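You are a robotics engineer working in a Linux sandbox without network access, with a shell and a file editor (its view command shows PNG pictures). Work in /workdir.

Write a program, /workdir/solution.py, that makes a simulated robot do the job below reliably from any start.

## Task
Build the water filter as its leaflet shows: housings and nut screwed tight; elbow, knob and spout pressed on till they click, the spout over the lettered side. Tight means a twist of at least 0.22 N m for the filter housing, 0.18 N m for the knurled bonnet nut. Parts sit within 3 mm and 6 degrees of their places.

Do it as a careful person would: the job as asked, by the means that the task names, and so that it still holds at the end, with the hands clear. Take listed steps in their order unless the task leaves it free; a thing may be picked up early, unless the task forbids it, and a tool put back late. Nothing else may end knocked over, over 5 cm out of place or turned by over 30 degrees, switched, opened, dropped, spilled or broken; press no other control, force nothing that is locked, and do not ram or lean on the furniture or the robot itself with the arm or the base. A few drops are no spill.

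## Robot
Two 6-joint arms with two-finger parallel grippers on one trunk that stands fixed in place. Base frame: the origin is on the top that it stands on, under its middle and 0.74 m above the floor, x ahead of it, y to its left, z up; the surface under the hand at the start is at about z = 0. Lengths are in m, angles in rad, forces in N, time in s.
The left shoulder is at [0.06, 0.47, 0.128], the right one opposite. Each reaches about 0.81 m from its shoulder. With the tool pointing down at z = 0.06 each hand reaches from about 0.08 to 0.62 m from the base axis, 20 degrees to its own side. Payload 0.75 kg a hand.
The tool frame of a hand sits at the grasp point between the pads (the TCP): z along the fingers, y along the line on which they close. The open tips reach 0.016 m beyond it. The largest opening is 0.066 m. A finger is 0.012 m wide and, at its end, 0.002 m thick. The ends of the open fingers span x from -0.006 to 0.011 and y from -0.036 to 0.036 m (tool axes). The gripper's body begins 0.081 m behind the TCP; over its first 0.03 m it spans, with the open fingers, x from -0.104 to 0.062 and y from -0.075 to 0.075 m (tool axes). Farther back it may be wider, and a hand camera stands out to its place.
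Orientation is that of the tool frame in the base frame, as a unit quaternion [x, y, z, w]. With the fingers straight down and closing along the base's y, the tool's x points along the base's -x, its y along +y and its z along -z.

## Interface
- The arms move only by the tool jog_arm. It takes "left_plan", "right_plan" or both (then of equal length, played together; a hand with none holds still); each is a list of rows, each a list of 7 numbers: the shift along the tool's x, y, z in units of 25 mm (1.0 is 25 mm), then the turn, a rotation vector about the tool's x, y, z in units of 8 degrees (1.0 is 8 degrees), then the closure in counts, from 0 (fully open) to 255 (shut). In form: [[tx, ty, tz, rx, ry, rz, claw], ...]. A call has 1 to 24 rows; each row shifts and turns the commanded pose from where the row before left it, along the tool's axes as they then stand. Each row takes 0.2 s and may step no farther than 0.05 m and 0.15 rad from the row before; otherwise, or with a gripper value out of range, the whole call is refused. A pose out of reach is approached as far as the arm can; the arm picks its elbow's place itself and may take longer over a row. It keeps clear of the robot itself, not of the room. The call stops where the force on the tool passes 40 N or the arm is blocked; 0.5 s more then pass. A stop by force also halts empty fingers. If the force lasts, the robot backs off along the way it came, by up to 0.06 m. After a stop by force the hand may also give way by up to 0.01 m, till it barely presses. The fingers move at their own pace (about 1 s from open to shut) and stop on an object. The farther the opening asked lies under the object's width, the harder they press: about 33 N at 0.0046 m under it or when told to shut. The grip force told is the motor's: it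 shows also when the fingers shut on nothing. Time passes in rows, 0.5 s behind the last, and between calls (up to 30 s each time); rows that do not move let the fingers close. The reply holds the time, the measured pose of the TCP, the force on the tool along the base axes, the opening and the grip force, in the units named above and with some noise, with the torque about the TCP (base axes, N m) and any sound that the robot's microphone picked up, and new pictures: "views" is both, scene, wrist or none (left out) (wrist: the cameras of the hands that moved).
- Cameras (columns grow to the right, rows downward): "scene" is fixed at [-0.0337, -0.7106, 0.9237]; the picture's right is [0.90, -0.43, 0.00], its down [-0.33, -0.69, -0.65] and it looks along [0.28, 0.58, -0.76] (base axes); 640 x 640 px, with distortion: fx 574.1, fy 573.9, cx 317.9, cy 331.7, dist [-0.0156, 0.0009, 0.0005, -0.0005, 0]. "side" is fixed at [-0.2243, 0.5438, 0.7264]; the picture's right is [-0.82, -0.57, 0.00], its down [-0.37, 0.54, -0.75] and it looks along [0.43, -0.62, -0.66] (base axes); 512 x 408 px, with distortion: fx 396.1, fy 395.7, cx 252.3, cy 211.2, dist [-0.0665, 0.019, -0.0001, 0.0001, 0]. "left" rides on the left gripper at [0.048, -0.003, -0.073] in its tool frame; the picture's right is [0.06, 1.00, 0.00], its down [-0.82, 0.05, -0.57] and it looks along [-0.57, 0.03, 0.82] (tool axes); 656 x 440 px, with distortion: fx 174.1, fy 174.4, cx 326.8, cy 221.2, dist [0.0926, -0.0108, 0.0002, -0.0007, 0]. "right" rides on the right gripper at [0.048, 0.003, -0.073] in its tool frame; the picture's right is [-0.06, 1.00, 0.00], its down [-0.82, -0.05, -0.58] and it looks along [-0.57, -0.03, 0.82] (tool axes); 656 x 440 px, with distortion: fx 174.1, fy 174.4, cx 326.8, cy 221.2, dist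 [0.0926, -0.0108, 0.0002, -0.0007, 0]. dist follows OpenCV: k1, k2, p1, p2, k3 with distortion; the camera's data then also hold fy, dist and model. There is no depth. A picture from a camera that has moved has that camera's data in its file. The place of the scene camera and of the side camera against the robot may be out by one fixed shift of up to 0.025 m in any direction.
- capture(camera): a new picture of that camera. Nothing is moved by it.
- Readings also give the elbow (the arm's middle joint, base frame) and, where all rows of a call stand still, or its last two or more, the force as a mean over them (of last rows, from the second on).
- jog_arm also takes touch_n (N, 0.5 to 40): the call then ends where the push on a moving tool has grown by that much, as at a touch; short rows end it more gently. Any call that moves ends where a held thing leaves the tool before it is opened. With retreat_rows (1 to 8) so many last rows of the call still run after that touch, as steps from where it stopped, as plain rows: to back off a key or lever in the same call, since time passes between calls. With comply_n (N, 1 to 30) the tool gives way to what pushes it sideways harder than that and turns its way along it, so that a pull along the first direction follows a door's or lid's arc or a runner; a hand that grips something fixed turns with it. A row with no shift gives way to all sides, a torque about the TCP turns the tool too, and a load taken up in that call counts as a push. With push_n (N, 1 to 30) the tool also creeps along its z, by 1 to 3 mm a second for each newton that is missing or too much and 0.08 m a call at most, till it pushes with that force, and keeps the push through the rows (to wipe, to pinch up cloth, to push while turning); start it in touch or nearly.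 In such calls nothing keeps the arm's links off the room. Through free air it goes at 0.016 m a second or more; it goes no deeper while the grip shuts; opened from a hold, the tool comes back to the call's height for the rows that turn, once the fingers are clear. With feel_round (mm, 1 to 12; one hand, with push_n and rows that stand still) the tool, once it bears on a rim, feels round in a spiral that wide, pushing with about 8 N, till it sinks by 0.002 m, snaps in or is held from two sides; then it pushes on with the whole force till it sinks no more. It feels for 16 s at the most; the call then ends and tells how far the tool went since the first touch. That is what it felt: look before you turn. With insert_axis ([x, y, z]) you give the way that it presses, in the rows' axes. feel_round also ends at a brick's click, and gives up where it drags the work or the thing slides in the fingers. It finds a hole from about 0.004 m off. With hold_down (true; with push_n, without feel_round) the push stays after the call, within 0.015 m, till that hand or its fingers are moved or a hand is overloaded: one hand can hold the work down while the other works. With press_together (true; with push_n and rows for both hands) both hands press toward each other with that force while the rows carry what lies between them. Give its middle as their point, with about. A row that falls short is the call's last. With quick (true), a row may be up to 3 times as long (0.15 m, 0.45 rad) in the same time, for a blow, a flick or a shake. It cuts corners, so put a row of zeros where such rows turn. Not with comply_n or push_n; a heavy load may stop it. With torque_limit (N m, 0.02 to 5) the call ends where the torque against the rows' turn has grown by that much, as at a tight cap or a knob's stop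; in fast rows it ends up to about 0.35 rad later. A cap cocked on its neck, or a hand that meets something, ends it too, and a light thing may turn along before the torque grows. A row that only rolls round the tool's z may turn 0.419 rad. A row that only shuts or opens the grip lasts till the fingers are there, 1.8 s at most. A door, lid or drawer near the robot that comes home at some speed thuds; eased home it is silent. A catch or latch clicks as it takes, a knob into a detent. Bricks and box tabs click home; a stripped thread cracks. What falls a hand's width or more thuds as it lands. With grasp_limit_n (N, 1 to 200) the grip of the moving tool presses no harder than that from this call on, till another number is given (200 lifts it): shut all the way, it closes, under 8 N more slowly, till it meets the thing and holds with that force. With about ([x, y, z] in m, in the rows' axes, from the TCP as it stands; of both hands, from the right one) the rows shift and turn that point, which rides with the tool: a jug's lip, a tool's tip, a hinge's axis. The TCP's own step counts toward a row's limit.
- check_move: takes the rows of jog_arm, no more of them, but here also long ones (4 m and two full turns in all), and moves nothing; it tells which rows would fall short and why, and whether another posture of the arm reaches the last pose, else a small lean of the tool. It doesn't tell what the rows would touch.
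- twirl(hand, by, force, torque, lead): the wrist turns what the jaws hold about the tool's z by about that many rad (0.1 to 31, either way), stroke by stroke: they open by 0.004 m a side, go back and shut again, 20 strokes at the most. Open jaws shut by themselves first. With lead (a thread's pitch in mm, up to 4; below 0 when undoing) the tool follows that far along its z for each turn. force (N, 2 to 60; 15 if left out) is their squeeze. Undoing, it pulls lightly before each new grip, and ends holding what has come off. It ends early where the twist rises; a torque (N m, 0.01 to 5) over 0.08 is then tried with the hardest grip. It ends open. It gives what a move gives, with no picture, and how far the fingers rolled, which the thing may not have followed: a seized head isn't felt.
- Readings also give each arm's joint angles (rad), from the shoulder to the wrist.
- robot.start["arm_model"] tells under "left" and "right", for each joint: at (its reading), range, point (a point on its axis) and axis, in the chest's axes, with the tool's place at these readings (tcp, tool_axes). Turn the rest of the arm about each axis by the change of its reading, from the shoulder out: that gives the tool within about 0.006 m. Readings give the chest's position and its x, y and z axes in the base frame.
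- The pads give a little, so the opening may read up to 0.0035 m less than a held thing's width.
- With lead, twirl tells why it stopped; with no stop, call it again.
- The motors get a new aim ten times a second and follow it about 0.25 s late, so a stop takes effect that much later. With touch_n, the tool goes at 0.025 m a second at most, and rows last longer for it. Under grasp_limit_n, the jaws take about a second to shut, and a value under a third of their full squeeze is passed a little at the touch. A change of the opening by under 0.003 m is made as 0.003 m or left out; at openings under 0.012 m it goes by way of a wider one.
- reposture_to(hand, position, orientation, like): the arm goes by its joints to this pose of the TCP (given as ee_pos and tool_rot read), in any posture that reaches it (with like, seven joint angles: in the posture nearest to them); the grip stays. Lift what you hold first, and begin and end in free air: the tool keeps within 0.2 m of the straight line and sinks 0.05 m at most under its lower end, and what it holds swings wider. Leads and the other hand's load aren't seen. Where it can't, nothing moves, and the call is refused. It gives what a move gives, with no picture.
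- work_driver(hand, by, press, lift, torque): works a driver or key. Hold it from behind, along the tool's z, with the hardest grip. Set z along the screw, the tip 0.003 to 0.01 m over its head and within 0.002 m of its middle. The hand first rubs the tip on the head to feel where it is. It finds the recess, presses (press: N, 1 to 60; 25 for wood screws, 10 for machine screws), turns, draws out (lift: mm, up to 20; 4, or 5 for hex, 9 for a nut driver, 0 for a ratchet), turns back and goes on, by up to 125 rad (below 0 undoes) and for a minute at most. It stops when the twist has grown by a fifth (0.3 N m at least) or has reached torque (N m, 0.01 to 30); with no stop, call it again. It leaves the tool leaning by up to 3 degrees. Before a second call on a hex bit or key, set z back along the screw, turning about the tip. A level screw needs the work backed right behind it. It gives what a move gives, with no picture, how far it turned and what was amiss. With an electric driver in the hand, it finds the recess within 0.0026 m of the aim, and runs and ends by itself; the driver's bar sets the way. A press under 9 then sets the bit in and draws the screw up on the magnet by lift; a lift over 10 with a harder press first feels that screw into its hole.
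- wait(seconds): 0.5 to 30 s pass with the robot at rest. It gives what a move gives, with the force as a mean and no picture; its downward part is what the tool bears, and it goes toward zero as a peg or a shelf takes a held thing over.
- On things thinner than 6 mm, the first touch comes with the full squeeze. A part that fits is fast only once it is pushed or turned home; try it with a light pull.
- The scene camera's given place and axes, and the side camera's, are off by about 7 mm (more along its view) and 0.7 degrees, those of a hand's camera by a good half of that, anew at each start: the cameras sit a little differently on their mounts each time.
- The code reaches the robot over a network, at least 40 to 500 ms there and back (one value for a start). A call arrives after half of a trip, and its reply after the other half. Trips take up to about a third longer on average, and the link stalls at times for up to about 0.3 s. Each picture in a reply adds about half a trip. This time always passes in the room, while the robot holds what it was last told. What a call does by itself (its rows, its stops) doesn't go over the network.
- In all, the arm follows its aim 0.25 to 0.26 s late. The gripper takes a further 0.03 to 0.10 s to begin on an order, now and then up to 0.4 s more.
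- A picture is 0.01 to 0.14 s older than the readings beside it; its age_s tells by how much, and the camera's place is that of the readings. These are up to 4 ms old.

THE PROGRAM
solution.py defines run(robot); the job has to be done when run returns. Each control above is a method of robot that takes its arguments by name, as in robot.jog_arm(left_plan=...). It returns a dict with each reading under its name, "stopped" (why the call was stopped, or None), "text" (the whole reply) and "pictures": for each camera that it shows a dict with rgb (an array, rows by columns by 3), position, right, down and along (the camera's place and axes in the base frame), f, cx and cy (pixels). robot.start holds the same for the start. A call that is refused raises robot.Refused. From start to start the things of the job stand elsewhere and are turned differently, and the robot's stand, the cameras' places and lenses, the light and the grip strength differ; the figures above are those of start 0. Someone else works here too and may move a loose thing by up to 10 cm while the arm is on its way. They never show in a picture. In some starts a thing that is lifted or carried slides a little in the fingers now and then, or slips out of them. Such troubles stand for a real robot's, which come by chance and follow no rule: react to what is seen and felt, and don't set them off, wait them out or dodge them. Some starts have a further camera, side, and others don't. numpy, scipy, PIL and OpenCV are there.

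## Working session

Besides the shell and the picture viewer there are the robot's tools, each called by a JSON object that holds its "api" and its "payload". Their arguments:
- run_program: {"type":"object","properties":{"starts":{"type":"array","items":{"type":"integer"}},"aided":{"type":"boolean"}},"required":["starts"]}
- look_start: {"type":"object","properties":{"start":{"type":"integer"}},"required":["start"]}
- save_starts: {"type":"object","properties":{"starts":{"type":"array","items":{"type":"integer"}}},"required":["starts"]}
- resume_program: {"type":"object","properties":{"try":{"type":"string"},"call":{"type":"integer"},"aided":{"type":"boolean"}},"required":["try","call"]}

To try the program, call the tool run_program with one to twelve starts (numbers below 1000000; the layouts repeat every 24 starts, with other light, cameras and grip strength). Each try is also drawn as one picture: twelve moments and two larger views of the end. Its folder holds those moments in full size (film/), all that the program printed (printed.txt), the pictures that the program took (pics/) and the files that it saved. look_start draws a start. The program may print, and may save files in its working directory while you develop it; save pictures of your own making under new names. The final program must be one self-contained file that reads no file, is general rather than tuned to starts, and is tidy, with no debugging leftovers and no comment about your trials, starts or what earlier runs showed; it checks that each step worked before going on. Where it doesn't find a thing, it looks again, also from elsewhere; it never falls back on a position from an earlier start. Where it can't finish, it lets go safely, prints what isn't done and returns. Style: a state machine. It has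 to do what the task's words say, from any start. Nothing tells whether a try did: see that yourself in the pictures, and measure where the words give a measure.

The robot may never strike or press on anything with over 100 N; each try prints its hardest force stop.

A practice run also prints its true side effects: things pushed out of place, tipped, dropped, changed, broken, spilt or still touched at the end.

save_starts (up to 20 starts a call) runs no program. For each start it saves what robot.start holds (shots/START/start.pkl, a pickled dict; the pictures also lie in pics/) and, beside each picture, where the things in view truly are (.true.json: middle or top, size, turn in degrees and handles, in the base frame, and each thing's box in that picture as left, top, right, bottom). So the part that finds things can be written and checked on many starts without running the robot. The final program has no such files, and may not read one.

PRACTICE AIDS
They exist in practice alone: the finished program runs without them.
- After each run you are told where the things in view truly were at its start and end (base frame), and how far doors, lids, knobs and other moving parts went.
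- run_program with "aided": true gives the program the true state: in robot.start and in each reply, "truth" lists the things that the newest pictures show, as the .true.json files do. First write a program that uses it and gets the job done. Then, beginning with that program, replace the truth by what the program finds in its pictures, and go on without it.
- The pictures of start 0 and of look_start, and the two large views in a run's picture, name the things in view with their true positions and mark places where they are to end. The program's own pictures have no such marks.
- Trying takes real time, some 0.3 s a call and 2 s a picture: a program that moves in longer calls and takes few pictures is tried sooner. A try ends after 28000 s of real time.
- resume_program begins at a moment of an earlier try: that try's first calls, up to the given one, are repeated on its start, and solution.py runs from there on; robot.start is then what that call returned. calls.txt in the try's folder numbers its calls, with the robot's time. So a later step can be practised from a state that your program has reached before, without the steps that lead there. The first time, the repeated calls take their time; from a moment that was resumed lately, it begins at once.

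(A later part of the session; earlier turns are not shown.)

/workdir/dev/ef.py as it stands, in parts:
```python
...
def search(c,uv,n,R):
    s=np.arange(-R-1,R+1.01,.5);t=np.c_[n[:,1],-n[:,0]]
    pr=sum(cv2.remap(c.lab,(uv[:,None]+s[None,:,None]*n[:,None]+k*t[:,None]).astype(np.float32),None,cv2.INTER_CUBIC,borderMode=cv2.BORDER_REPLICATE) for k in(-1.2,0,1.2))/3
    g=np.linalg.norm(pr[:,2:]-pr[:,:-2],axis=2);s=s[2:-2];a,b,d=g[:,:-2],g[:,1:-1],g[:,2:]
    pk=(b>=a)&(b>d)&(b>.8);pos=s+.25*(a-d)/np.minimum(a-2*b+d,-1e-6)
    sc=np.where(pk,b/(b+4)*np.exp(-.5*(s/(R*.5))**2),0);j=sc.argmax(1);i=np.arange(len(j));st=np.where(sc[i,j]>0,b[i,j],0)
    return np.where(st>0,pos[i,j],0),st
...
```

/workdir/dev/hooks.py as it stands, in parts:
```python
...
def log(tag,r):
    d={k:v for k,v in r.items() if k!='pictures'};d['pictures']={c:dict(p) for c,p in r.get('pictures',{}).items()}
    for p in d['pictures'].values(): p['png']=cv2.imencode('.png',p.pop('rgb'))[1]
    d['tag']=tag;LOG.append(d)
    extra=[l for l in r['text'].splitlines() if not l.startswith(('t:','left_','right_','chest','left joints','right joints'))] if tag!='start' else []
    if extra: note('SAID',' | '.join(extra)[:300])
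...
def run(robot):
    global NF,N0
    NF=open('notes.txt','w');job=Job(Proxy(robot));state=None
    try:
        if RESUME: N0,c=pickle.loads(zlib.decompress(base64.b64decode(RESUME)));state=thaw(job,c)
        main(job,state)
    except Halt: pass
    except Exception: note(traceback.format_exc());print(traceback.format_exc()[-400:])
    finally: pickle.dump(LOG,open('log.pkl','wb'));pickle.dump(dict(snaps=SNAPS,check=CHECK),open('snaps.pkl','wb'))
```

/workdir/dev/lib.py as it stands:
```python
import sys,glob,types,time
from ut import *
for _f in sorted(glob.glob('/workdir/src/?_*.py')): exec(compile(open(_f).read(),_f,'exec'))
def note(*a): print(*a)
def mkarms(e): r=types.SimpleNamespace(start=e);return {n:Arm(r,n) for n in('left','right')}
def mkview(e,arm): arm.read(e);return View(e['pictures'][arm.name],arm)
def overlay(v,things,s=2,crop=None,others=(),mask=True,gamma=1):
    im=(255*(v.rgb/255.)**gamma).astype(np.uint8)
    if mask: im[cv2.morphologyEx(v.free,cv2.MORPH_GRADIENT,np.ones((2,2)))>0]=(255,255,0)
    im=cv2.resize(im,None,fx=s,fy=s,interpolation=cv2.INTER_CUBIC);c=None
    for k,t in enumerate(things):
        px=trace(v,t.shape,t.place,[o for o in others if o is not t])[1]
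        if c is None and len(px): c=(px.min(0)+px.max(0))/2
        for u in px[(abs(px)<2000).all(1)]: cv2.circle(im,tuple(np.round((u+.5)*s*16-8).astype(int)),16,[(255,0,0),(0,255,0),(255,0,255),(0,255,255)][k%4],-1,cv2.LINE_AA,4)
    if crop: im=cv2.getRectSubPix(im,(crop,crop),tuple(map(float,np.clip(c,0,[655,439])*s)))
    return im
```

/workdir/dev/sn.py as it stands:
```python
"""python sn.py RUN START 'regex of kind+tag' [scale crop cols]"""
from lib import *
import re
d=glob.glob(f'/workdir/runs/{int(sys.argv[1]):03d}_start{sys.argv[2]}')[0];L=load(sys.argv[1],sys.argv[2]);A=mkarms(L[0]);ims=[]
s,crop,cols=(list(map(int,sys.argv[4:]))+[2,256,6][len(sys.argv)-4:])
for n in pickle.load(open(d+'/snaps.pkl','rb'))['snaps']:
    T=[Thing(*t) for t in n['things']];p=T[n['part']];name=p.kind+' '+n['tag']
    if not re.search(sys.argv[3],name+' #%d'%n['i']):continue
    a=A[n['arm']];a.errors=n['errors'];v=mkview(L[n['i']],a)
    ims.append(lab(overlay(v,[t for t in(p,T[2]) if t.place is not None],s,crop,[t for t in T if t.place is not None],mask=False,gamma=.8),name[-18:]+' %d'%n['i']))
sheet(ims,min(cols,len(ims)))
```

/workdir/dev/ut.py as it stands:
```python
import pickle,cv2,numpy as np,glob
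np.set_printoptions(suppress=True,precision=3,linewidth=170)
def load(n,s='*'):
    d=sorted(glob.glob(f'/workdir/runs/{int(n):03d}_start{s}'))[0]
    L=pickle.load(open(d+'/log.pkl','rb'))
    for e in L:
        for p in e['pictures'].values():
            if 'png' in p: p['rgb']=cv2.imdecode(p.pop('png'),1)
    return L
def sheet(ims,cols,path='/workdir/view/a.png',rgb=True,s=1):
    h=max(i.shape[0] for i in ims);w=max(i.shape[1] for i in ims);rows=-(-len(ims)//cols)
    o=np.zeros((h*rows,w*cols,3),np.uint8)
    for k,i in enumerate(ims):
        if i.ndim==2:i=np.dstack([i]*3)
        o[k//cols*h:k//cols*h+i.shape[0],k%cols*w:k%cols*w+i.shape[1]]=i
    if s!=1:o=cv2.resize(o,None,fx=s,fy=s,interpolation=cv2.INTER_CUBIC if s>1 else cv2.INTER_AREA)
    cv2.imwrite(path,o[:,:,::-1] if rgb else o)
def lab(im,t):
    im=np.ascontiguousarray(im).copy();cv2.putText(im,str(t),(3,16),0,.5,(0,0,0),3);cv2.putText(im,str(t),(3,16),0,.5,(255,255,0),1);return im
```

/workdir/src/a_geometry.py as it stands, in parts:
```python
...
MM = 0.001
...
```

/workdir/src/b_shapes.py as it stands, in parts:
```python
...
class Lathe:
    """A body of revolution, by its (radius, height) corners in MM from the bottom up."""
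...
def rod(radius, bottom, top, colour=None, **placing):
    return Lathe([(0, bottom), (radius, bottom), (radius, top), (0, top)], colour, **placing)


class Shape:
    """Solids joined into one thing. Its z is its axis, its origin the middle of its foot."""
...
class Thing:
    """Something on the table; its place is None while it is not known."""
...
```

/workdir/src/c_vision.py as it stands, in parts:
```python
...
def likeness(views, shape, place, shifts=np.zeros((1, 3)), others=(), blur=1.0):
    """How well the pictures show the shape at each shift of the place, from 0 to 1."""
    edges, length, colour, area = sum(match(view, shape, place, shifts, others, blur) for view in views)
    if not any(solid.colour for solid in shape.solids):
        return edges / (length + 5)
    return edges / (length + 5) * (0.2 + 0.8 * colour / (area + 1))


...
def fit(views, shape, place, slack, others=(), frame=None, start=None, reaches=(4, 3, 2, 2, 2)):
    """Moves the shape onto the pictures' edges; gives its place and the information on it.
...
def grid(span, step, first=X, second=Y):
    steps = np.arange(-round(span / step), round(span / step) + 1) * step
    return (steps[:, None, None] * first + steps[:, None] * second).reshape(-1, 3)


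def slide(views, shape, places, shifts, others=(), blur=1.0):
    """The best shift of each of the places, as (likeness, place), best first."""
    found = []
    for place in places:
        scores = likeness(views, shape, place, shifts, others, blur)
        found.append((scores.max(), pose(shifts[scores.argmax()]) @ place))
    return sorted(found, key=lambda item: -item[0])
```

{"api": "run_program", "payload": {"starts": [2,5], "aided": true}}

```text
start 2: the program ran to its end; ended at 302 s after 169 calls; force stops 0; side effects: none; picture: runs/014_start2/film.png
truly, at the start (base frame, m): filter base middle [0.151, -0.059, 0.028], turned -89.0 degrees; green check valve middle [0.256, 0.154, 0.006], turned -74.0 degrees; red gasket middle [0.053, 0.255, 0.014], turned -75.0 degrees; pleated sediment cartridge middle [0.161, 0.22, 0.043], turned -129.0 degrees; cartridge stopper middle [0.251, -0.382, 0.024], turned -100.0 degrees; red gasket middle [0.077, 0.166, 0.014], turned -75.0 degrees; carbon cartridge middle [0.327, 0.209, 0.043], turned -120.0 degrees; cartridge stopper middle [0.242, -0.432, 0.024], turned -100.0 degrees; brass valve core middle [0.061, -0.29, 0.023], turned -115.0 degrees; spout collar middle [0.024, -0.171, 0.008], turned -125.0 degrees; inlet elbow middle [0.263, -0.316, 0.029], turned -100.0 degrees; filter housing middle [0.368, 0.132, 0.065], turned -65.0 degrees; filter housing middle [0.419, 0.231, 0.065], turned -118.0 degrees; knurled bonnet nut middle [0.308, -0.176, 0.007], turned -77.0 degrees; blue tap knob middle [0.355, -0.369, 0.012], turned -112.0 degrees; gooseneck spout middle [0.211, -0.482, 0.072], turned -100.0 degrees
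truly, at the end (base frame, m): filter base middle [0.151, -0.059, 0.028], turned -89.0 degrees; red gasket middle [0.15, 0.016, 0.033], turned -31.0 degrees; pleated sediment cartridge middle [0.161, 0.22, 0.043], turned -129.0 degrees; cartridge stopper middle [0.25, -0.383, 0.024], turned -100.0 degrees; red gasket middle [0.072, 0.17, 0.012], turned -78.0 degrees; carbon cartridge middle [0.327, 0.209, 0.043], turned -120.0 degrees; cartridge stopper middle [0.241, -0.432, 0.024], turned -100.0 degrees; brass valve core middle [0.061, -0.29, 0.023], turned -115.0 degrees; spout collar middle [0.024, -0.171, 0.008], turned -125.0 degrees; inlet elbow middle [0.149, 0.082, 0.061], turned -90.0 degrees; filter housing middle [0.368, 0.132, 0.065], turned -65.0 degrees; filter housing middle [0.419, 0.231, 0.065], turned -118.0 degrees; knurled bonnet nut middle [0.308, -0.176, 0.007], turned -77.0 degrees; blue tap knob middle [0.355, -0.369, 0.012], turned -112.0 degrees; gooseneck spout middle [0.211, -0.483, 0.072], turned -100.0 degrees; gasket rest middle [0.062, 0.213, 0.006], turned -78.0 degrees
"solution.py", line 1343, in run
    main(job,state)
    ~~~~^^^^^^^^^^^
  File "solution.py", line 1337, in main
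    def main(job,state): job.run(state)
                         ~~~~~~~^^^^^^^
  File "solution.py", line 956, in run
    state = state()
  File "solution.py", line 1108, in grasp
    raise Trouble("the fingers did not close on it")
<run_path>.Trouble: the fingers did not close on it

start 5: the program ran to its end; ended at 1261 s after 958 calls; force stops 0; side effects: none; picture: runs/014_start5/film.png
truly, at the start (base frame, m): filter base middle [0.168, -0.033, 0.028], turned -78.0 degrees; green check valve middle [0.169, 0.171, 0.006], turned -89.0 degrees; red gasket middle [0.077, 0.332, 0.014], turned -75.0 degrees; pleated sediment cartridge middle [0.241, 0.218, 0.043], turned -81.0 degrees; cartridge stopper middle [0.262, -0.351, 0.024], turned -87.0 degrees; red gasket middle [0.101, 0.243, 0.014], turned -75.0 degrees; carbon cartridge middle [0.25, 0.3, 0.043], turned -71.0 degrees; cartridge stopper middle [0.265, -0.401, 0.024], turned -87.0 degrees; brass valve core middle [0.056, -0.209, 0.023], turned -118.0 degrees; spout collar middle [0.116, -0.257, 0.008], turned -88.0 degrees; inlet elbow middle [0.258, -0.283, 0.029], turned -87.0 degrees; filter housing middle [0.334, 0.068, 0.065], turned -94.0 degrees; filter housing middle [0.354, 0.154, 0.065], turned -121.0 degrees; knurled bonnet nut middle [0.37, -0.275, 0.007], turned -93.0 degrees; blue tap knob middle [0.346, -0.402, 0.012], turned -105.0 degrees; gooseneck spout middle [0.246, -0.457, 0.072], turned -87.0 degrees
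truly, at the end (base frame, m): filter base middle [0.166, -0.037, 0.028], turned -79.0 degrees; green check valve middle [0.139, 0.094, 0.036], turned -18.0 degrees; red gasket middle [0.15, 0.038, 0.032], turned -127.0 degrees; pleated sediment cartridge middle [0.151, 0.037, 0.087], turned -18.0 degrees; cartridge stopper middle [0.151, 0.036, 0.132], turned -77.0 degrees; red gasket middle [0.168, -0.046, 0.033], turned 6.0 degrees; carbon cartridge middle [0.168, -0.046, 0.087], turned -154.0 degrees; cartridge stopper middle [0.167, -0.046, 0.131], turned 13.0 degrees; brass valve core middle [0.141, -0.078, 0.038], turned 79.0 degrees; spout collar middle [0.191, -0.165, 0.038], turned 147.0 degrees; inlet elbow middle [0.138, 0.101, 0.061], turned -80.0 degrees; filter housing middle [0.167, -0.046, 0.1], turned -84.0 degrees; filter housing middle [0.151, 0.037, 0.1], turned -70.0 degrees; knurled bonnet nut middle [0.178, -0.09, 0.066], turned -45.0 degrees; blue tap knob middle [0.222, -0.143, 0.042], turned 92.0 degrees; gooseneck spout middle [0.245, -0.457, 0.072], turned -87.0 degrees
 1343, in run
    main(job,state)
    ~~~~^^^^^^^^^^^
  File "solution.py", line 1337, in main
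    def main(job,state): job.run(state)
                         ~~~~~~~^^^^^^^
  File "solution.py", line 956, in run
    state = state()
  File "solution.py", line 1077, in plan
    raise Trouble("no grip suits both its place and its seat")
<run_path>.Trouble: no grip suits both its place and its seat
```

```bash
cd /workdir && sed -i 's/print(traceback.format_exc()\[-400:\])/print(traceback.format_exc()[-70:])/' dev/hooks.py; awk -F'[][]' '$2>=160' runs/014_start2/notes.txt | cut -c1-110 | grep -E "moved|TRUE"; echo; grep -E "PLAN|SAID|SLID|  end|  pressed|SWEEP|TRUE after" runs/014_start5/notes.txt | cut -c1-90;  grep -c feel runs/014_start5/notes.txt; grep feel runs/014_start5/notes.txt | cut -d' ' -f1 | tr '\n' ' '
```

```text
[161] base moved [-0.4 -0.  -0.1  0.6 -2.2 -0.5] [0.629]
[161]   TRUE after [-75.    0.3  33. ] [0.03, 0.035] yaw 58.0 tilt 0 | mine [-76.    0.   32.5] | base [0.151,
[162] part moved [-3.  -3.8 -0.   0.1 -0.7  0. ] [0.713]
[162]   TRUE hover [-228.3  -75.    14. ] [0.012, 0.017] yaw 11.0 tilt 0 | mine [-228.3  -75.6   15.1] | base 
[168] part moved [-0.1 -0.1 -0.   0.2 -0.9  0. ] [0.612]
[168]   TRUE at [-228.3  -75.    14. ] [0.012, 0.017] yaw 11.0 tilt 0 | mine [-228.3  -75.7   15.1] | base [0.

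[38] PLAN check valve left 0.8 lean 0 yaws -59 12
[57]   end 49.5 [ 1.1 -0.5  6.1] [0.23 0.2  0.  ]
[62]   TRUE after [-133.2   -1.3   36. ] [0.03, 0.042] yaw 61.0 tilt 0 | mine [-134.    0.
[62] PLAN elbow right 3.1 lean -20 yaws 93 102
[94]   end 44.4 [ 0.3  3.  14.8] [-0.11 -0.14  0.04]
[117] SAID heard: snap
[117]   pressed 45.2 [ 0.2 -2.4 20.5]
[120]   TRUE after [-141.2   -0.7   61. ] [0.043, 0.078] yaw -1.0 tilt 0 | mine [-141.7   
[120] PLAN gasket left 8.2 lean 0 yaws -105 -153
[129] hold SLID [ 1.1  0.   1.4  2.1 -2.2  2.4] [0.27 0.68 0.68 0.68] gap 0.0043
[139]   end 44.1 [-0.1 -0.1  3.5] [ 0.25 -0.02 -0.01]
[159]   pressed 31.8 [  2.4 -10.5  35. ]
[162]   TRUE after [-75.9  -1.2  34. ] [0.03, 0.038] yaw -46.0 tilt 3 | mine [-76.    0.  
[162] PLAN gasket left 8.1 lean 0 yaws -75 12
[170] hold SLID [ 0.6  0.2  1.3  2.4 -1.6  2.7] [0.35 0.64 0.64 0.64] gap 0.004
[188]   end 42.5 [ 0.2 -5.4  2.3] [-0.1   0.12  0.01]
[211]   pressed 31.8 [ 0.2 -6.2 34.3]
[214]   TRUE after [ 8.4  1.3 34. ] [0.029, 0.039] yaw 85.0 tilt 3 | mine [ 9.  -0.  32.5]
[214] PLAN sediment cartridge left -0.8 lean 0 yaws -51 12
[247]   end 43.6 [ 0.9 -3.3 17.2] [ 0.35 -0.04 -0.03]
[252]   TRUE after [-74.7  -0.5  87. ] [0.044, 0.129] yaw 61.0 tilt 0 | mine [-76.    0.  
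[252] PLAN carbon cartridge left 0.3 lean -10 yaws -41 -123
[284]   end 43.2 [  3.5 -10.9  15.3] [ 0.22  0.09 -0.01]
[289]   TRUE after [ 9.4  1.1 87. ] [0.044, 0.129] yaw -75.0 tilt 0 | mine [ 9.   0.  86.5
[289] PLAN stopper right 1.3 lean -10 yaws 33 42
[337]   end 120.9 [ 0.4  0.4 18.4] [-0.27  0.14 -0.02]
[354]   pressed 120.7 [ 1.5 16.1 35.4]
[357]   TRUE after [-75.7  -0.3 132. ] [0.12, 0.144] yaw 2.0 tilt 3 | mine [-76.   0. 131.
[357] PLAN stopper right 1.5 lean -10 yaws -72 27
[383]   end 121.2 [ 0.8  6.4 18.7] [-0.32  0.14 -0.07]
[400]   pressed 121.2 [ 1.  13.3 33.4]
[403]   TRUE after [  9.2   0.1 131. ] [0.12, 0.143] yaw 92.0 tilt 2 | mine [  9.   0. 131
[403] PLAN housing left 1.2 lean -20 yaws -49 -33
[423]   end 40.6 [-0.6 -5.6 13. ] [0.64 0.13 0.11]
[427] SWEEP right 0.0 40
[513]   TRUE after [  8.2   0.3 100. ] [0.035, 0.165] yaw -5.0 tilt 0 | mine [  9.   0. 10
[513] PLAN housing left -0.8 lean 0 yaws -46 12
[522] hold SLID [-1.1 -0.   5.7 -0.4 -0.9 -0. ] [0.42 0.61 0.53 0.46] gap 0.0366
[538]   end 34.9 [ 1.4 -5.1 12.7] [ 0.31 -0.03  0.01]
[542] SWEEP left 0.0 20
[646]   TRUE after [-75.7  -0.3 100. ] [0.035, 0.165] yaw 9.0 tilt 0 | mine [-76.   0. 100
[646] PLAN valve core right 1.4 lean -10 yaws 92 87
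[656] hold SLID [  5.1   0.1   0.8  -0.1 -19.5   0.1] [0.09 0.24 0.24 0.23] gap 0.0059
[689]   end 48.9 [-0.7 -6.7 24.7] [0.93 0.38 0.13]
[694]   TRUE after [60.3  4.6 61. ] [0.047, 0.074] yaw -96.0 tilt 83 | mine [74. -0. 53.] 
[694] PLAN bonnet nut right 2.8 lean -20 yaws 27 72
[722]   end 36.2 [-0.1  2.9 11.7] [-0.02  0.09 -0.09]
[726] SWEEP right -20.0 13
[885]   TRUE after [53.7 -1.3 66. ] [0.045, 0.086] yaw -2.0 tilt 92 | mine [74.   0.  48.5
[885] PLAN knob right 0.8 lean -10 yaws 0 86
[893] hold SLID [-2.6  0.2  6.6  0.4  9.6 -0.1] [0.19 0.4  0.39 0.39] gap 0.0295
[915]   end 57.8 [-0.6  0.   2.5] [ 0.17 -0.2   0.01]
[927]   pressed 58.5 [0.1 0.4 5.8]
[930]   TRUE after [119.3  26.7  42. ] [0.03, 0.053] yaw 172.0 tilt 180 | mine [74.  -0.  
[930] PLAN collar right 1.2 lean 0 yaws 77 -49
[953]   end 38.7 [-1.1 -3.3 12.1] [-0.17 -0.03  0.02]
[958]   TRUE after [130.4   0.1  38. ] [0.03, 0.046] yaw 226.0 tilt 0 | mine [130.  -0.  3
35
[317] [318] [319] [320] [321] [322] [323] [324] [325] [326] [327] [328] [329] [330] [331] [376] [377] [672] [673] [674] [675] [676] [677] [678] [679] [680] [681] [682] [683] [684] [685] [686] [687] [949] [950] 
```

```bash
cd /workdir && cat > dev/nt.sh <<'E'
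#!/bin/bash
# nt.sh RUN START FROM TO [regex] [width]
awk -F'[][]' -v a=$3 -v b=$4 '$2>=a && $2<=b' /workdir/runs/$(printf %03d $1)_start$2/notes.txt | grep -E "${5:-.}" | sed -E 's/\[ +/[/g; s/ +/ /g' | cut -c1-${6:-100}
E
chmod +x dev/nt.sh; dev/nt.sh 14 5 427 513 'TRUE' 130;  dev/nt.sh 14 5 427 513 ' turn ' | awk 'NR%4==0 || NR>52'; dev/nt.sh 14 5 514 542 'TRUE|hold' 110;  dev/nt.sh 14 5 636 646 ' turn '; dev/nt.sh 14 5 646 690 'TRUE|hold' 110; dev/nt.sh 14 5 886 916 'TRUE|hold' 110; cd dev;  python sn.py 14 5 '(core|knob|nut|collar) (hover|at|shut|over|near|in) ' 2 230 6
```

```text
[427] TRUE free [9.2 0.1 106. ] [0.041, 0.171] yaw 1.0 tilt 0 | mine [9. -0. 103.3] | base [0.168, -0.033] -78.0
[434] TRUE stroke [9.2 0.1 106. ] [0.041, 0.171] yaw 1.0 tilt 0 | mine [9. -0. 103.3] | base [0.168, -0.033] -78.0
[455] TRUE turned [9.2 0.1 104. ] [0.039, 0.169] yaw 69.0 tilt 0 | mine [9. -0. 103.3] | base [0.168, -0.033] -78.0
[463] TRUE stroke [9.2 0.1 104. ] [0.039, 0.169] yaw 70.0 tilt 0 | mine [9. -0. 100.3] | base [0.168, -0.033] -78.0
[484] TRUE turned [9.2 0.1 101. ] [0.036, 0.166] yaw 138.0 tilt 0 | mine [9. -0. 100.3] | base [0.168, -0.034] -78.0
[497] TRUE stroke [9.2 0.1 101. ] [0.036, 0.166] yaw 142.0 tilt 0 | mine [9. 0. 97.6] | base [0.168, -0.034] -78.0
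[509] TRUE turned [8.2 0.3 100. ] [0.035, 0.165] yaw -5.0 tilt 0 | mine [9. 0. 97.6] | base [0.168, -0.035] -78.0
[513] TRUE after [8.2 0.3 100. ] [0.035, 0.165] yaw -5.0 tilt 0 | mine [9. 0. 100.] | base [0.168, -0.035] -78.0
[438] turn 52.5 [-2.6 -1.8 158.4] T 0.08 [-2. -6.4 0.8] 0.0369 29.7
[442] turn 112.5 [-3.7 -0.7 157.8] T 0.07 [-1.5 -3.3 -0.1] 0.0369 30.1
[446] turn 172.5 [-3.1 0.7 157.5] T 0.04 [5.4 19. 6.9] 0.0369 29.8
[450] turn 232.5 [-1.9 0.9 156.6] T 0.06 [5.3 18.5 4.1] 0.0369 30.1
[454] turn 292.5 [-0.8 0.4 156.2] T 0.05 [-3.7 -8.6 -0.1] 0.0369 29.8
[467] turn 52.5 [-3. -2. 155.9] T 0.07 [-2.6 -5.5 1.3] 0.0369 30.1
[471] turn 112.5 [-4.3 -0.5 155.4] T 0.12 [-0.1 -0.1 0.5] 0.0369 30.0
[475] turn 172.5 [-3.7 1.5 155. ] T 0.13 [5.1 21.7 7.6] 0.0369 29.6
[479] turn 232.5 [-1.9 1.9 154.2] T 0.05 [4.6 19.3 4.2] 0.0369 29.8
[483] turn 292.5 [-0.8 0.9 153.5] T 0.09 [-3.2 -9.9 -0.2] 0.0369 29.9
[501] turn 52.5 [-3.3 -2.5 152.7] T 0.18 [-3.1 -3.7 1.4] 0.0369 29.5
[505] turn 112.5 [-5.4 -0.6 152.3] T 0.1 [0.1 3.3 -0.2] 0.0369 29.4
[515] TRUE hover [-146.2 221.2 65. ] [0.0, 0.13] yaw -43.0 tilt 0 | mine [-141.6 223.4 62.4] | base [0.168, -0
[521] TRUE at [-146.2 221.2 65. ] [0.0, 0.13] yaw -43.0 tilt 0 | mine [-141.7 223.8 62.4] | base [0.168, -0.03
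[522] hold SLID [-1.1 -0. 5.7 -0.4 -0.9 -0. ] [0.42 0.61 0.53 0.46] gap 0.0366
[522] TRUE shut [-145.2 221. 65. ] [0.0, 0.13] yaw -43.0 tilt 0 | mine [-139.8 224.6 56.7] | base [0.168, -0.0
[524] hold kept [-0.1 0.1 -0. 0.3 0.5 0. ] [0.5 0.5 0.41 0.42] gap 0.0366
[524] TRUE over [-76.7 -5.2 234. ] [0.169, 0.299] yaw 15.0 tilt 1 | mine [-77.4 -0.8 227.5] | base [0.168, -0.
[527] hold kept [-0.2 0. -0. 0. 0.1 0. ] [0.49 0.49 0.5 0.41] gap 0.0366
[527] TRUE near [-75.4 -3.4 128. ] [0.062, 0.193] yaw 16.0 tilt 1 | mine [-76.2 -0.2 120.8] | base [0.168, -0.
[539] TRUE in [-75.7 -0.3 106. ] [0.041, 0.171] yaw 15.0 tilt 0 | mine [-77.1 2.9 99.4] | base [0.167, -0.036]
[542] TRUE free [-75.7 -0.3 106. ] [0.041, 0.171] yaw 15.0 tilt 0 | mine [-76. 0. 101.1] | base [0.167, -0.036
[640] turn 7.5 [-0.6 0.1 151.6] T 0.29 [-4.4 13.9 -0.6] 0.0369 29.3
[641] turn 22.5 [-0.1 0.1 151.8] T 0.68 [-4.2 11.2 0.9] 0.0372 29.5
[646] TRUE after [-75.7 -0.3 100. ] [0.035, 0.165] yaw 9.0 tilt 0 | mine [-76. 0. 100.] | base [0.167, -0.036]
[648] TRUE hover [146.1 -144.5 23. ] [0.0, 0.046] yaw -40.0 tilt 0 | mine [145.7 -146.2 22.3] | base [0.167, -
[653] TRUE at [146.1 -144.5 23. ] [0.0, 0.046] yaw -40.0 tilt 0 | mine [145.6 -146.4 22.4] | base [0.167, -0.0
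[654] hold kept [0.2 0. 0. -0.1 0.2 0.1] [0.22 0.33 0.33 0.33] gap 0.0059
[654] TRUE shut [146.3 -143.6 23. ] [0.0, 0.046] yaw -40.0 tilt 0 | mine [146. -145.2 22.4] | base [0.167, -0.
[656] hold SLID [5.1 0.1 0.8 -0.1 -19.5 0.1] [0.09 0.24 0.24 0.23] gap 0.0059
[656] TRUE over [74.2 2.6 99. ] [0.076, 0.122] yaw -45.0 tilt 0 | mine [76.8 0.5 97.3] | base [0.167, -0.036] 
[658] hold kept [-0.1 -0. -0. -0.2 0.4 -0.5] [0.18 0.22 0.22 0.21] gap 0.0059
[658] TRUE near [71.8 1.1 87. ] [0.061, 0.112] yaw -46.0 tilt 19 | mine [74.2 -1.2 86.3] | base [0.167, -0.036
[690] TRUE in [72.8 0.9 74. ] [0.049, 0.099] yaw -48.0 tilt 17 | mine [75. -0.5 71.9] | base [0.167, -0.036] -
[886] TRUE hover [392.6 107. 12. ] [0.0, 0.023] yaw -26.0 tilt 0 | mine [393.4 106.7 12. ] | base [0.166, -0.0
[892] TRUE at [392.6 107. 12. ] [0.0, 0.023] yaw -26.0 tilt 0 | mine [393.6 105.8 11.9] | base [0.166, -0.037]
[893] hold SLID [-2.6 0.2 6.6 0.4 9.6 -0.1] [0.19 0.4 0.39 0.39] gap 0.0295
[893] TRUE shut [393.6 106.9 12. ] [0.0, 0.023] yaw -25.0 tilt 0 | mine [394.8 108.3 6.1] | base [0.166, -0.03
[895] hold kept [0. 0. 0.1 -0. 0.1 0.1] [0.43 0.45 0.4 0.44] gap 0.0295
[895] TRUE over [83.2 -1.9 114. ] [0.099, 0.128] yaw 62.0 tilt 9 | mine [79.1 -0.6 109.4] | base [0.166, -0.03
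[897] hold kept [-0.1 0. 0. -0. -0.1 0.1] [0.44 0.48 0.47 0.43] gap 0.0295
[897] TRUE near [79.6 0.8 103. ] [0.088, 0.117] yaw 61.0 tilt 9 | mine [76.1 1.2 98.6] | base [0.166, -0.037] 
[916] TRUE in [82.3 4.4 73. ] [0.059, 0.088] yaw 61.0 tilt 10 | mine [79.4 5.4 69.2] | base [0.166, -0.037] -7
```

View /workdir/view/a.png

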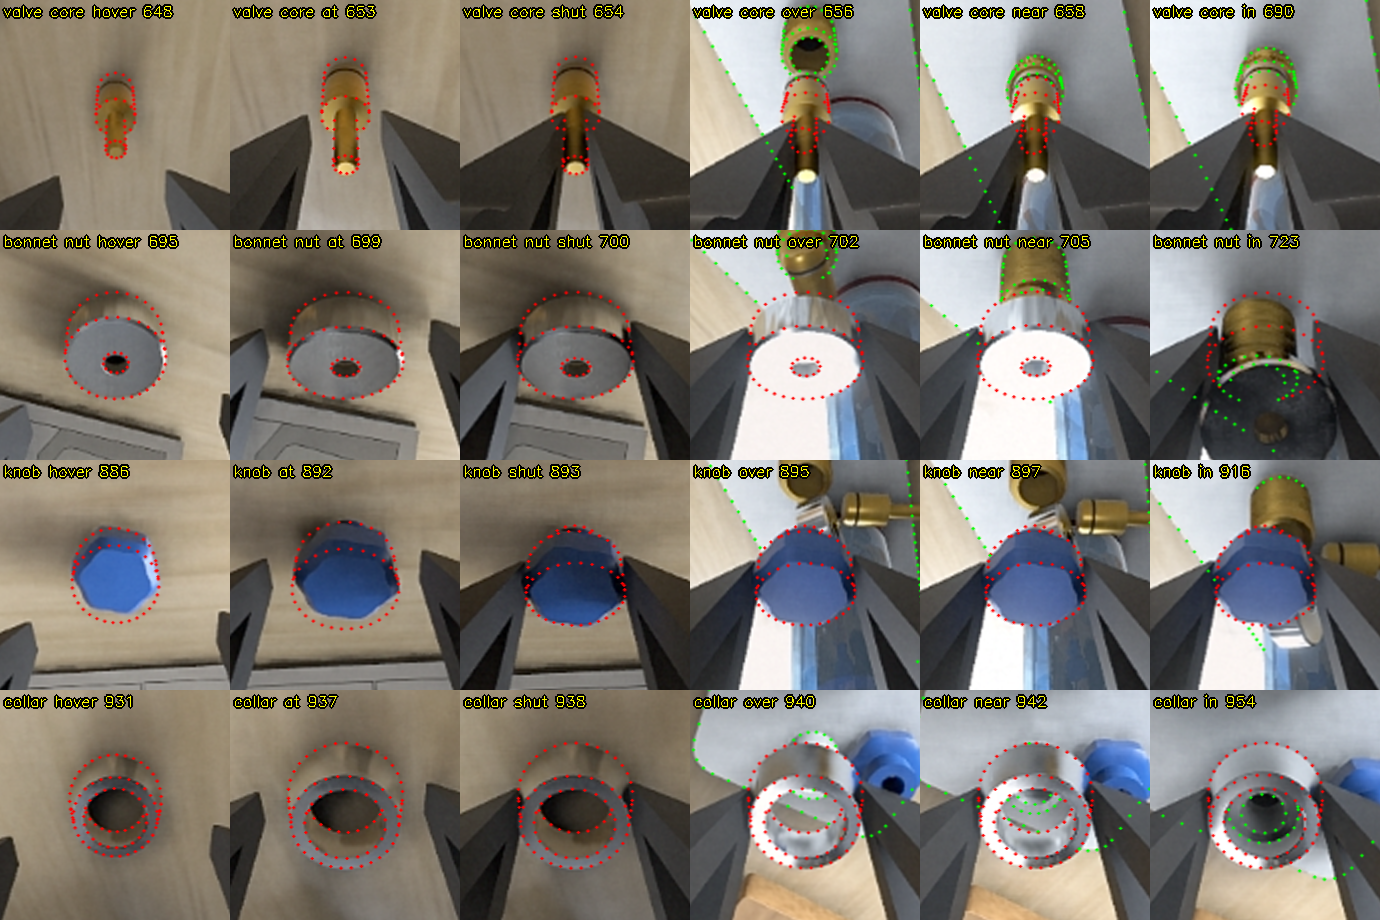

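```bash
cd /workdir/dev && export OMP_NUM_THREADS=1 OPENBLAS_NUM_THREADS=1; python sn.py 14 5 'housing (hover|at|free)|knob (hover|at)' 3 400 4; cp ../view/a.png ../view/b.png; python - <<'E'
from lib import *
L=load(14,2);print([ (i,L[i]['left_finger_gap'],L[i]['left_finger_force'],L[i]['left_wrist_force'],L[i]['t']) for i in range(166,170)])
ims=[lab(cv2.resize(L[i]['pictures']['left']['rgb'][110:310,200:400],None,fx=2,fy=2),i) for i in (161,162,168,169)]
a=cv2.imread('../view/b.png')[:,:,::-1];cv2.imwrite('../view/a.png',np.vstack([a,np.hstack(ims)])[:,:,::-1])
E
```

```text
[(166, 0.0198, 0.0, [1.5, -1.1, 4.6], 297.2), (167, 0.0198, 0.1, [1.0, -2.0, 6.5], 298.3), (168, 0.0198, 0.1, [-0.1, -2.2, 4.8], 299.3), (169, 0.0, 2.2, [-0.7, -2.4, 1.8], 302.0)]
```

View /workdir/view/a.png

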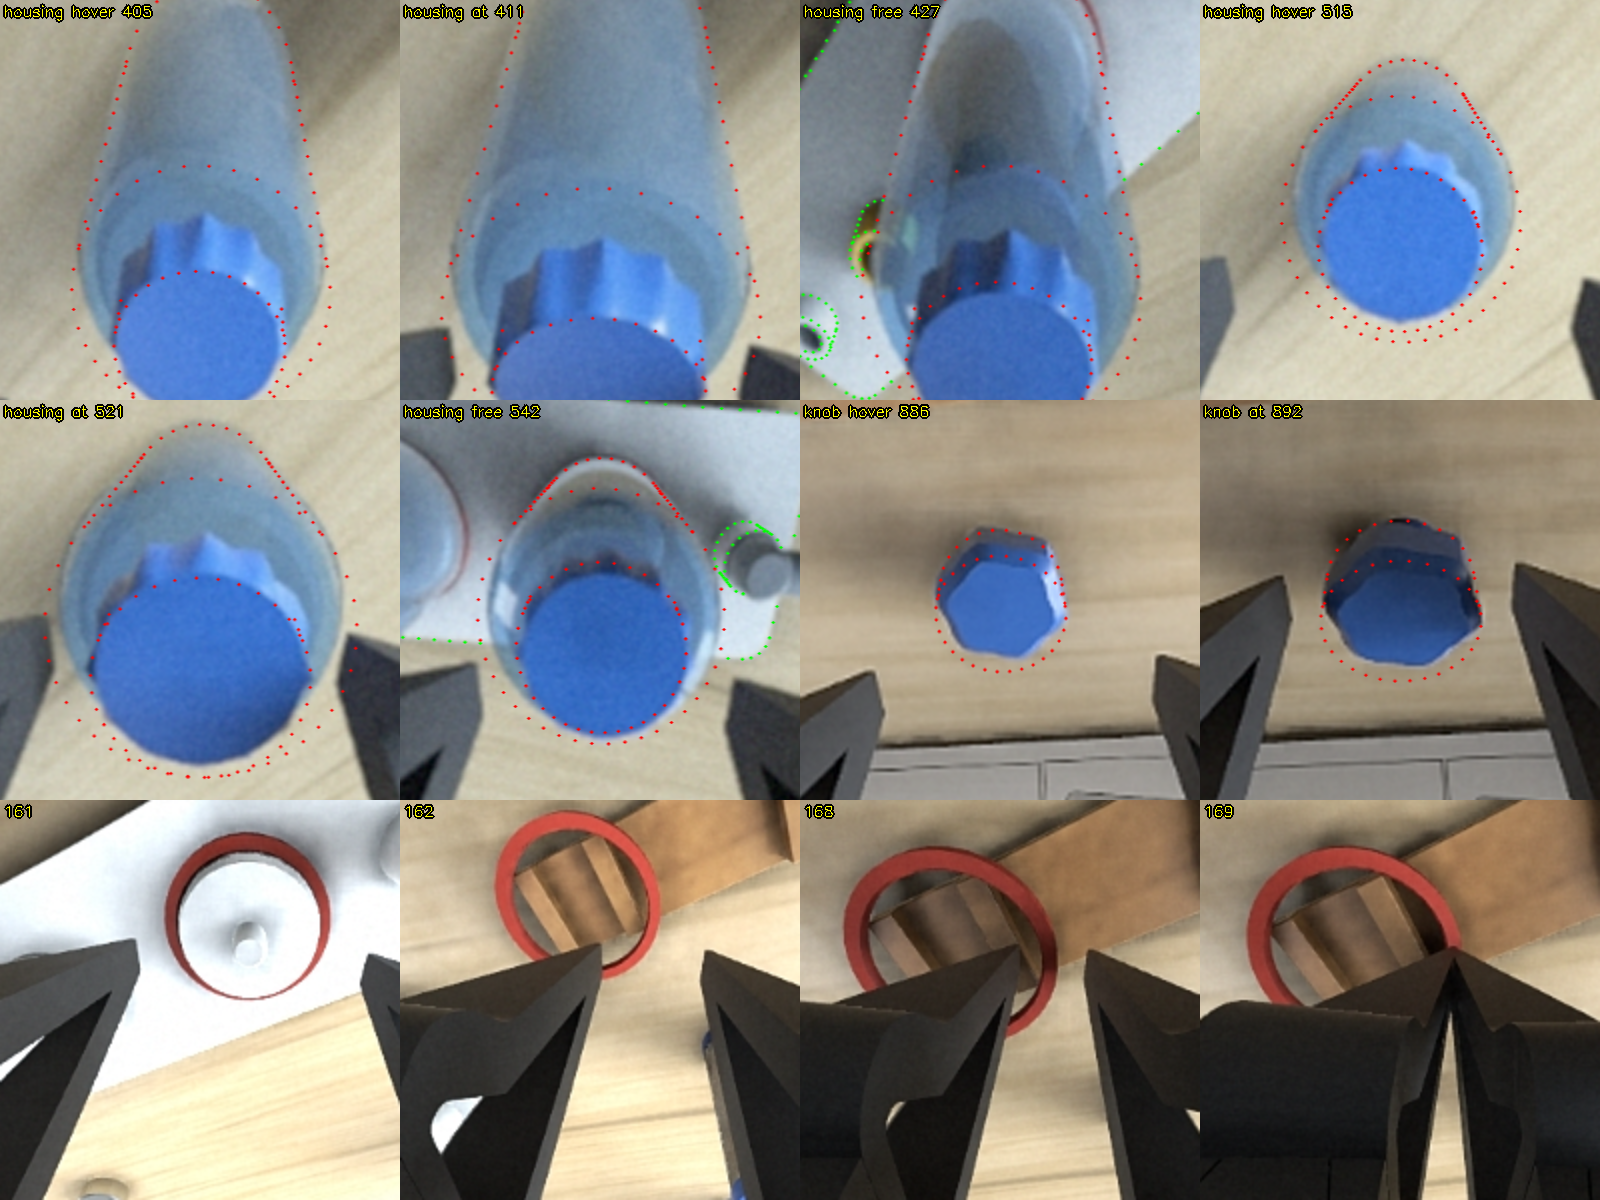

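```bash
cd /workdir/dev && export OMP_NUM_THREADS=1 OPENBLAS_NUM_THREADS=1; cat >> lib.py <<'E'
def snaps(r,s,rx):
    import re
    d=glob.glob(f'/workdir/runs/{int(r):03d}_start{s}')[0];L=pickle.load(open(d+'/log.pkl','rb'));A=mkarms(L[0])
    for n in pickle.load(open(d+'/snaps.pkl','rb'))['snaps']:
        T=[Thing(*t) for t in n['things']];p=T[n['part']];name=p.kind+' '+n['tag']+' #%d'%n['i']
        if not re.search(rx,name):continue
        a=copy.copy(A[n['arm']]);a.errors=n['errors'];e=L[n['i']]
        for q in e['pictures'].values(): q['rgb']=cv2.imdecode(q['png'],1)
        v=mkview(e,a);v.name=name;v.entry=e;yield v,p,[t for t in T if t.place is not None]
E
cat > prof.py <<'E'
from lib import *
print([j['range'] for j in pickle.load(open('../shots/0/start.pkl','rb'))['arm_model']['right']['joints']] if 0 else str(pickle.load(open('../shots/0/start.pkl','rb'))['arm_model']['right'])[-600:])
def opt(kind,make,x,runs):
    D=[(v,p.place.copy(),[t for t in T if t is not p]) for r,s in runs for v,p,T in snaps(r,s,kind+' (hover|at) ')]
    for d in D:
        if d[1][2,3]<.005: d[1][2,3]=0
    def score(x,pl): sh=make(*x);return np.mean([likeness([v],sh,p,others=o,blur=.5)[0] for (v,_,o),p in zip(D,pl)])
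    x=np.array(x,float);pl=[d[1] for d in D]
    for it in range(3):
        sh=make(*x);pl=[fit([v],sh,p,(5,5,.5,.1,.1,.1),o,start=slide([v],sh,[p],grid(6*MM,MM),o)[0][1])[0] for v,p,o in D]
        for k in range(len(x)):
            c=[x+np.eye(len(x))[k]*d for d in (0,-.3,.3,-.7,.7)];x=max(c,key=lambda x:score(x,pl))
        print(kind,len(D),x,round(score(x,pl),3))
    return [lab(overlay(v,[types.SimpleNamespace(shape=make(*x),place=p)],3,300,o,mask=False),kind) for (v,_,o),p in list(zip(D,pl))[-2:]]
R=[(12,2),(12,3),(12,4),(14,5)];ims=[]
ims+=opt('housing',lambda a,b,c,d,e:Shape(Lathe([(a,0),(a,b),(0,116)],'glass'),Lathe([(0,116),(c,116),(d,130),(0,130)],'blue')),[28.5,114,18.3,16.8,0],R)
ims+=opt('knob',lambda a,b,c,d:Shape(rod(9,0,d,'blue'),Lathe([(0,d),(a,d),(a,b),(c,23),(0,23)],'blue')),[14.7,21,13.2,10],R)
ims+=opt('valve core',lambda a,b,c,d:Shape(rod(a,0,b,'brass'),rod(c,b,46,'brass'),rod(a+.1,d,d+1.5)),[7.7,24,3.5,6],R)
ims+=opt('stopper',lambda a,b,c,d:Shape(rod(5.5,0,9,'grey'),rod(a,9,b,'grey'),Lathe([(c,b),(d,22),(0,22)],'grey')),[13,12,7,6.7],R)
ims+=opt('bonnet nut',lambda a,b,c:Shape(Lathe([(12.5,0),(a,0),(b,13),(c,13),(0,13)])),[16.7,16.7,4.2],R)
sheet(ims,5)
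E
python prof.py
```

```text
3, 3.05433], [-1.8326, 2.19911], [-3.05433, 3.05433]], 'point': [[0.06, -0.47, -0.048], [0.06, -0.47, 0.0], [0.06, -0.47, 0.0], [0.1298, -0.3841, 0.2851], [0.2559, -0.2289, 0.2907], [0.3189, -0.1513, 0.2934], [0.318, -0.1526, 0.1887]], 'axis': [[0.0, 0.0, 1.0], [-0.7761, 0.6306, 0.0], [0.0, 0.0, 0.0], [-0.7761, 0.6306, 0.0], [0.6303, 0.7758, 0.0276], [-0.7761, 0.6306, -0.0011], [-0.0088, -0.0125, -0.9999]], 'slides': [False, False, False, False, False, False, False], 'tcp': [0.3172, -0.1538, 0.0937], 'tool_axes': [[-1.0, -0.0045, 0.008], [-0.0046, 0.9999, -0.0124], [-0.008, -0.0125, -0.9999]]}
housing 10 [ 27.8 113.3  18.6  16.5   0. ] 0.513
housing 10 [ 27.1 112.6  18.3  16.2   0. ] 0.537
housing 10 [ 26.4 111.9  18.   16.2   0. ] 0.553
knob 2 [14.  20.3 12.5 10.7] 0.468
knob 2 [14.  19.6 11.8 11.4] 0.495
knob 2 [14.3 19.9 11.8 11.4] 0.508
valve core 2 [ 7.4 24.   3.2  6.7] 0.368
valve core 2 [ 7.4 23.3  2.5  7.4] 0.379
valve core 2 [ 7.4 22.6  1.8  8.1] 0.395
stopper 16 [12.7 12.3  7.3  6. ] 0.551
stopper 16 [12.4 12.3  7.   5.7] 0.56
stopper 16 [12.4 12.6  6.7  5.7] 0.557
bonnet nut 2 [16.4 16.7  3.9] 0.593
bonnet nut 2 [16.4 16.7  3.9] 0.597
bonnet nut 2 [16.4 16.7  3.9] 0.597
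```

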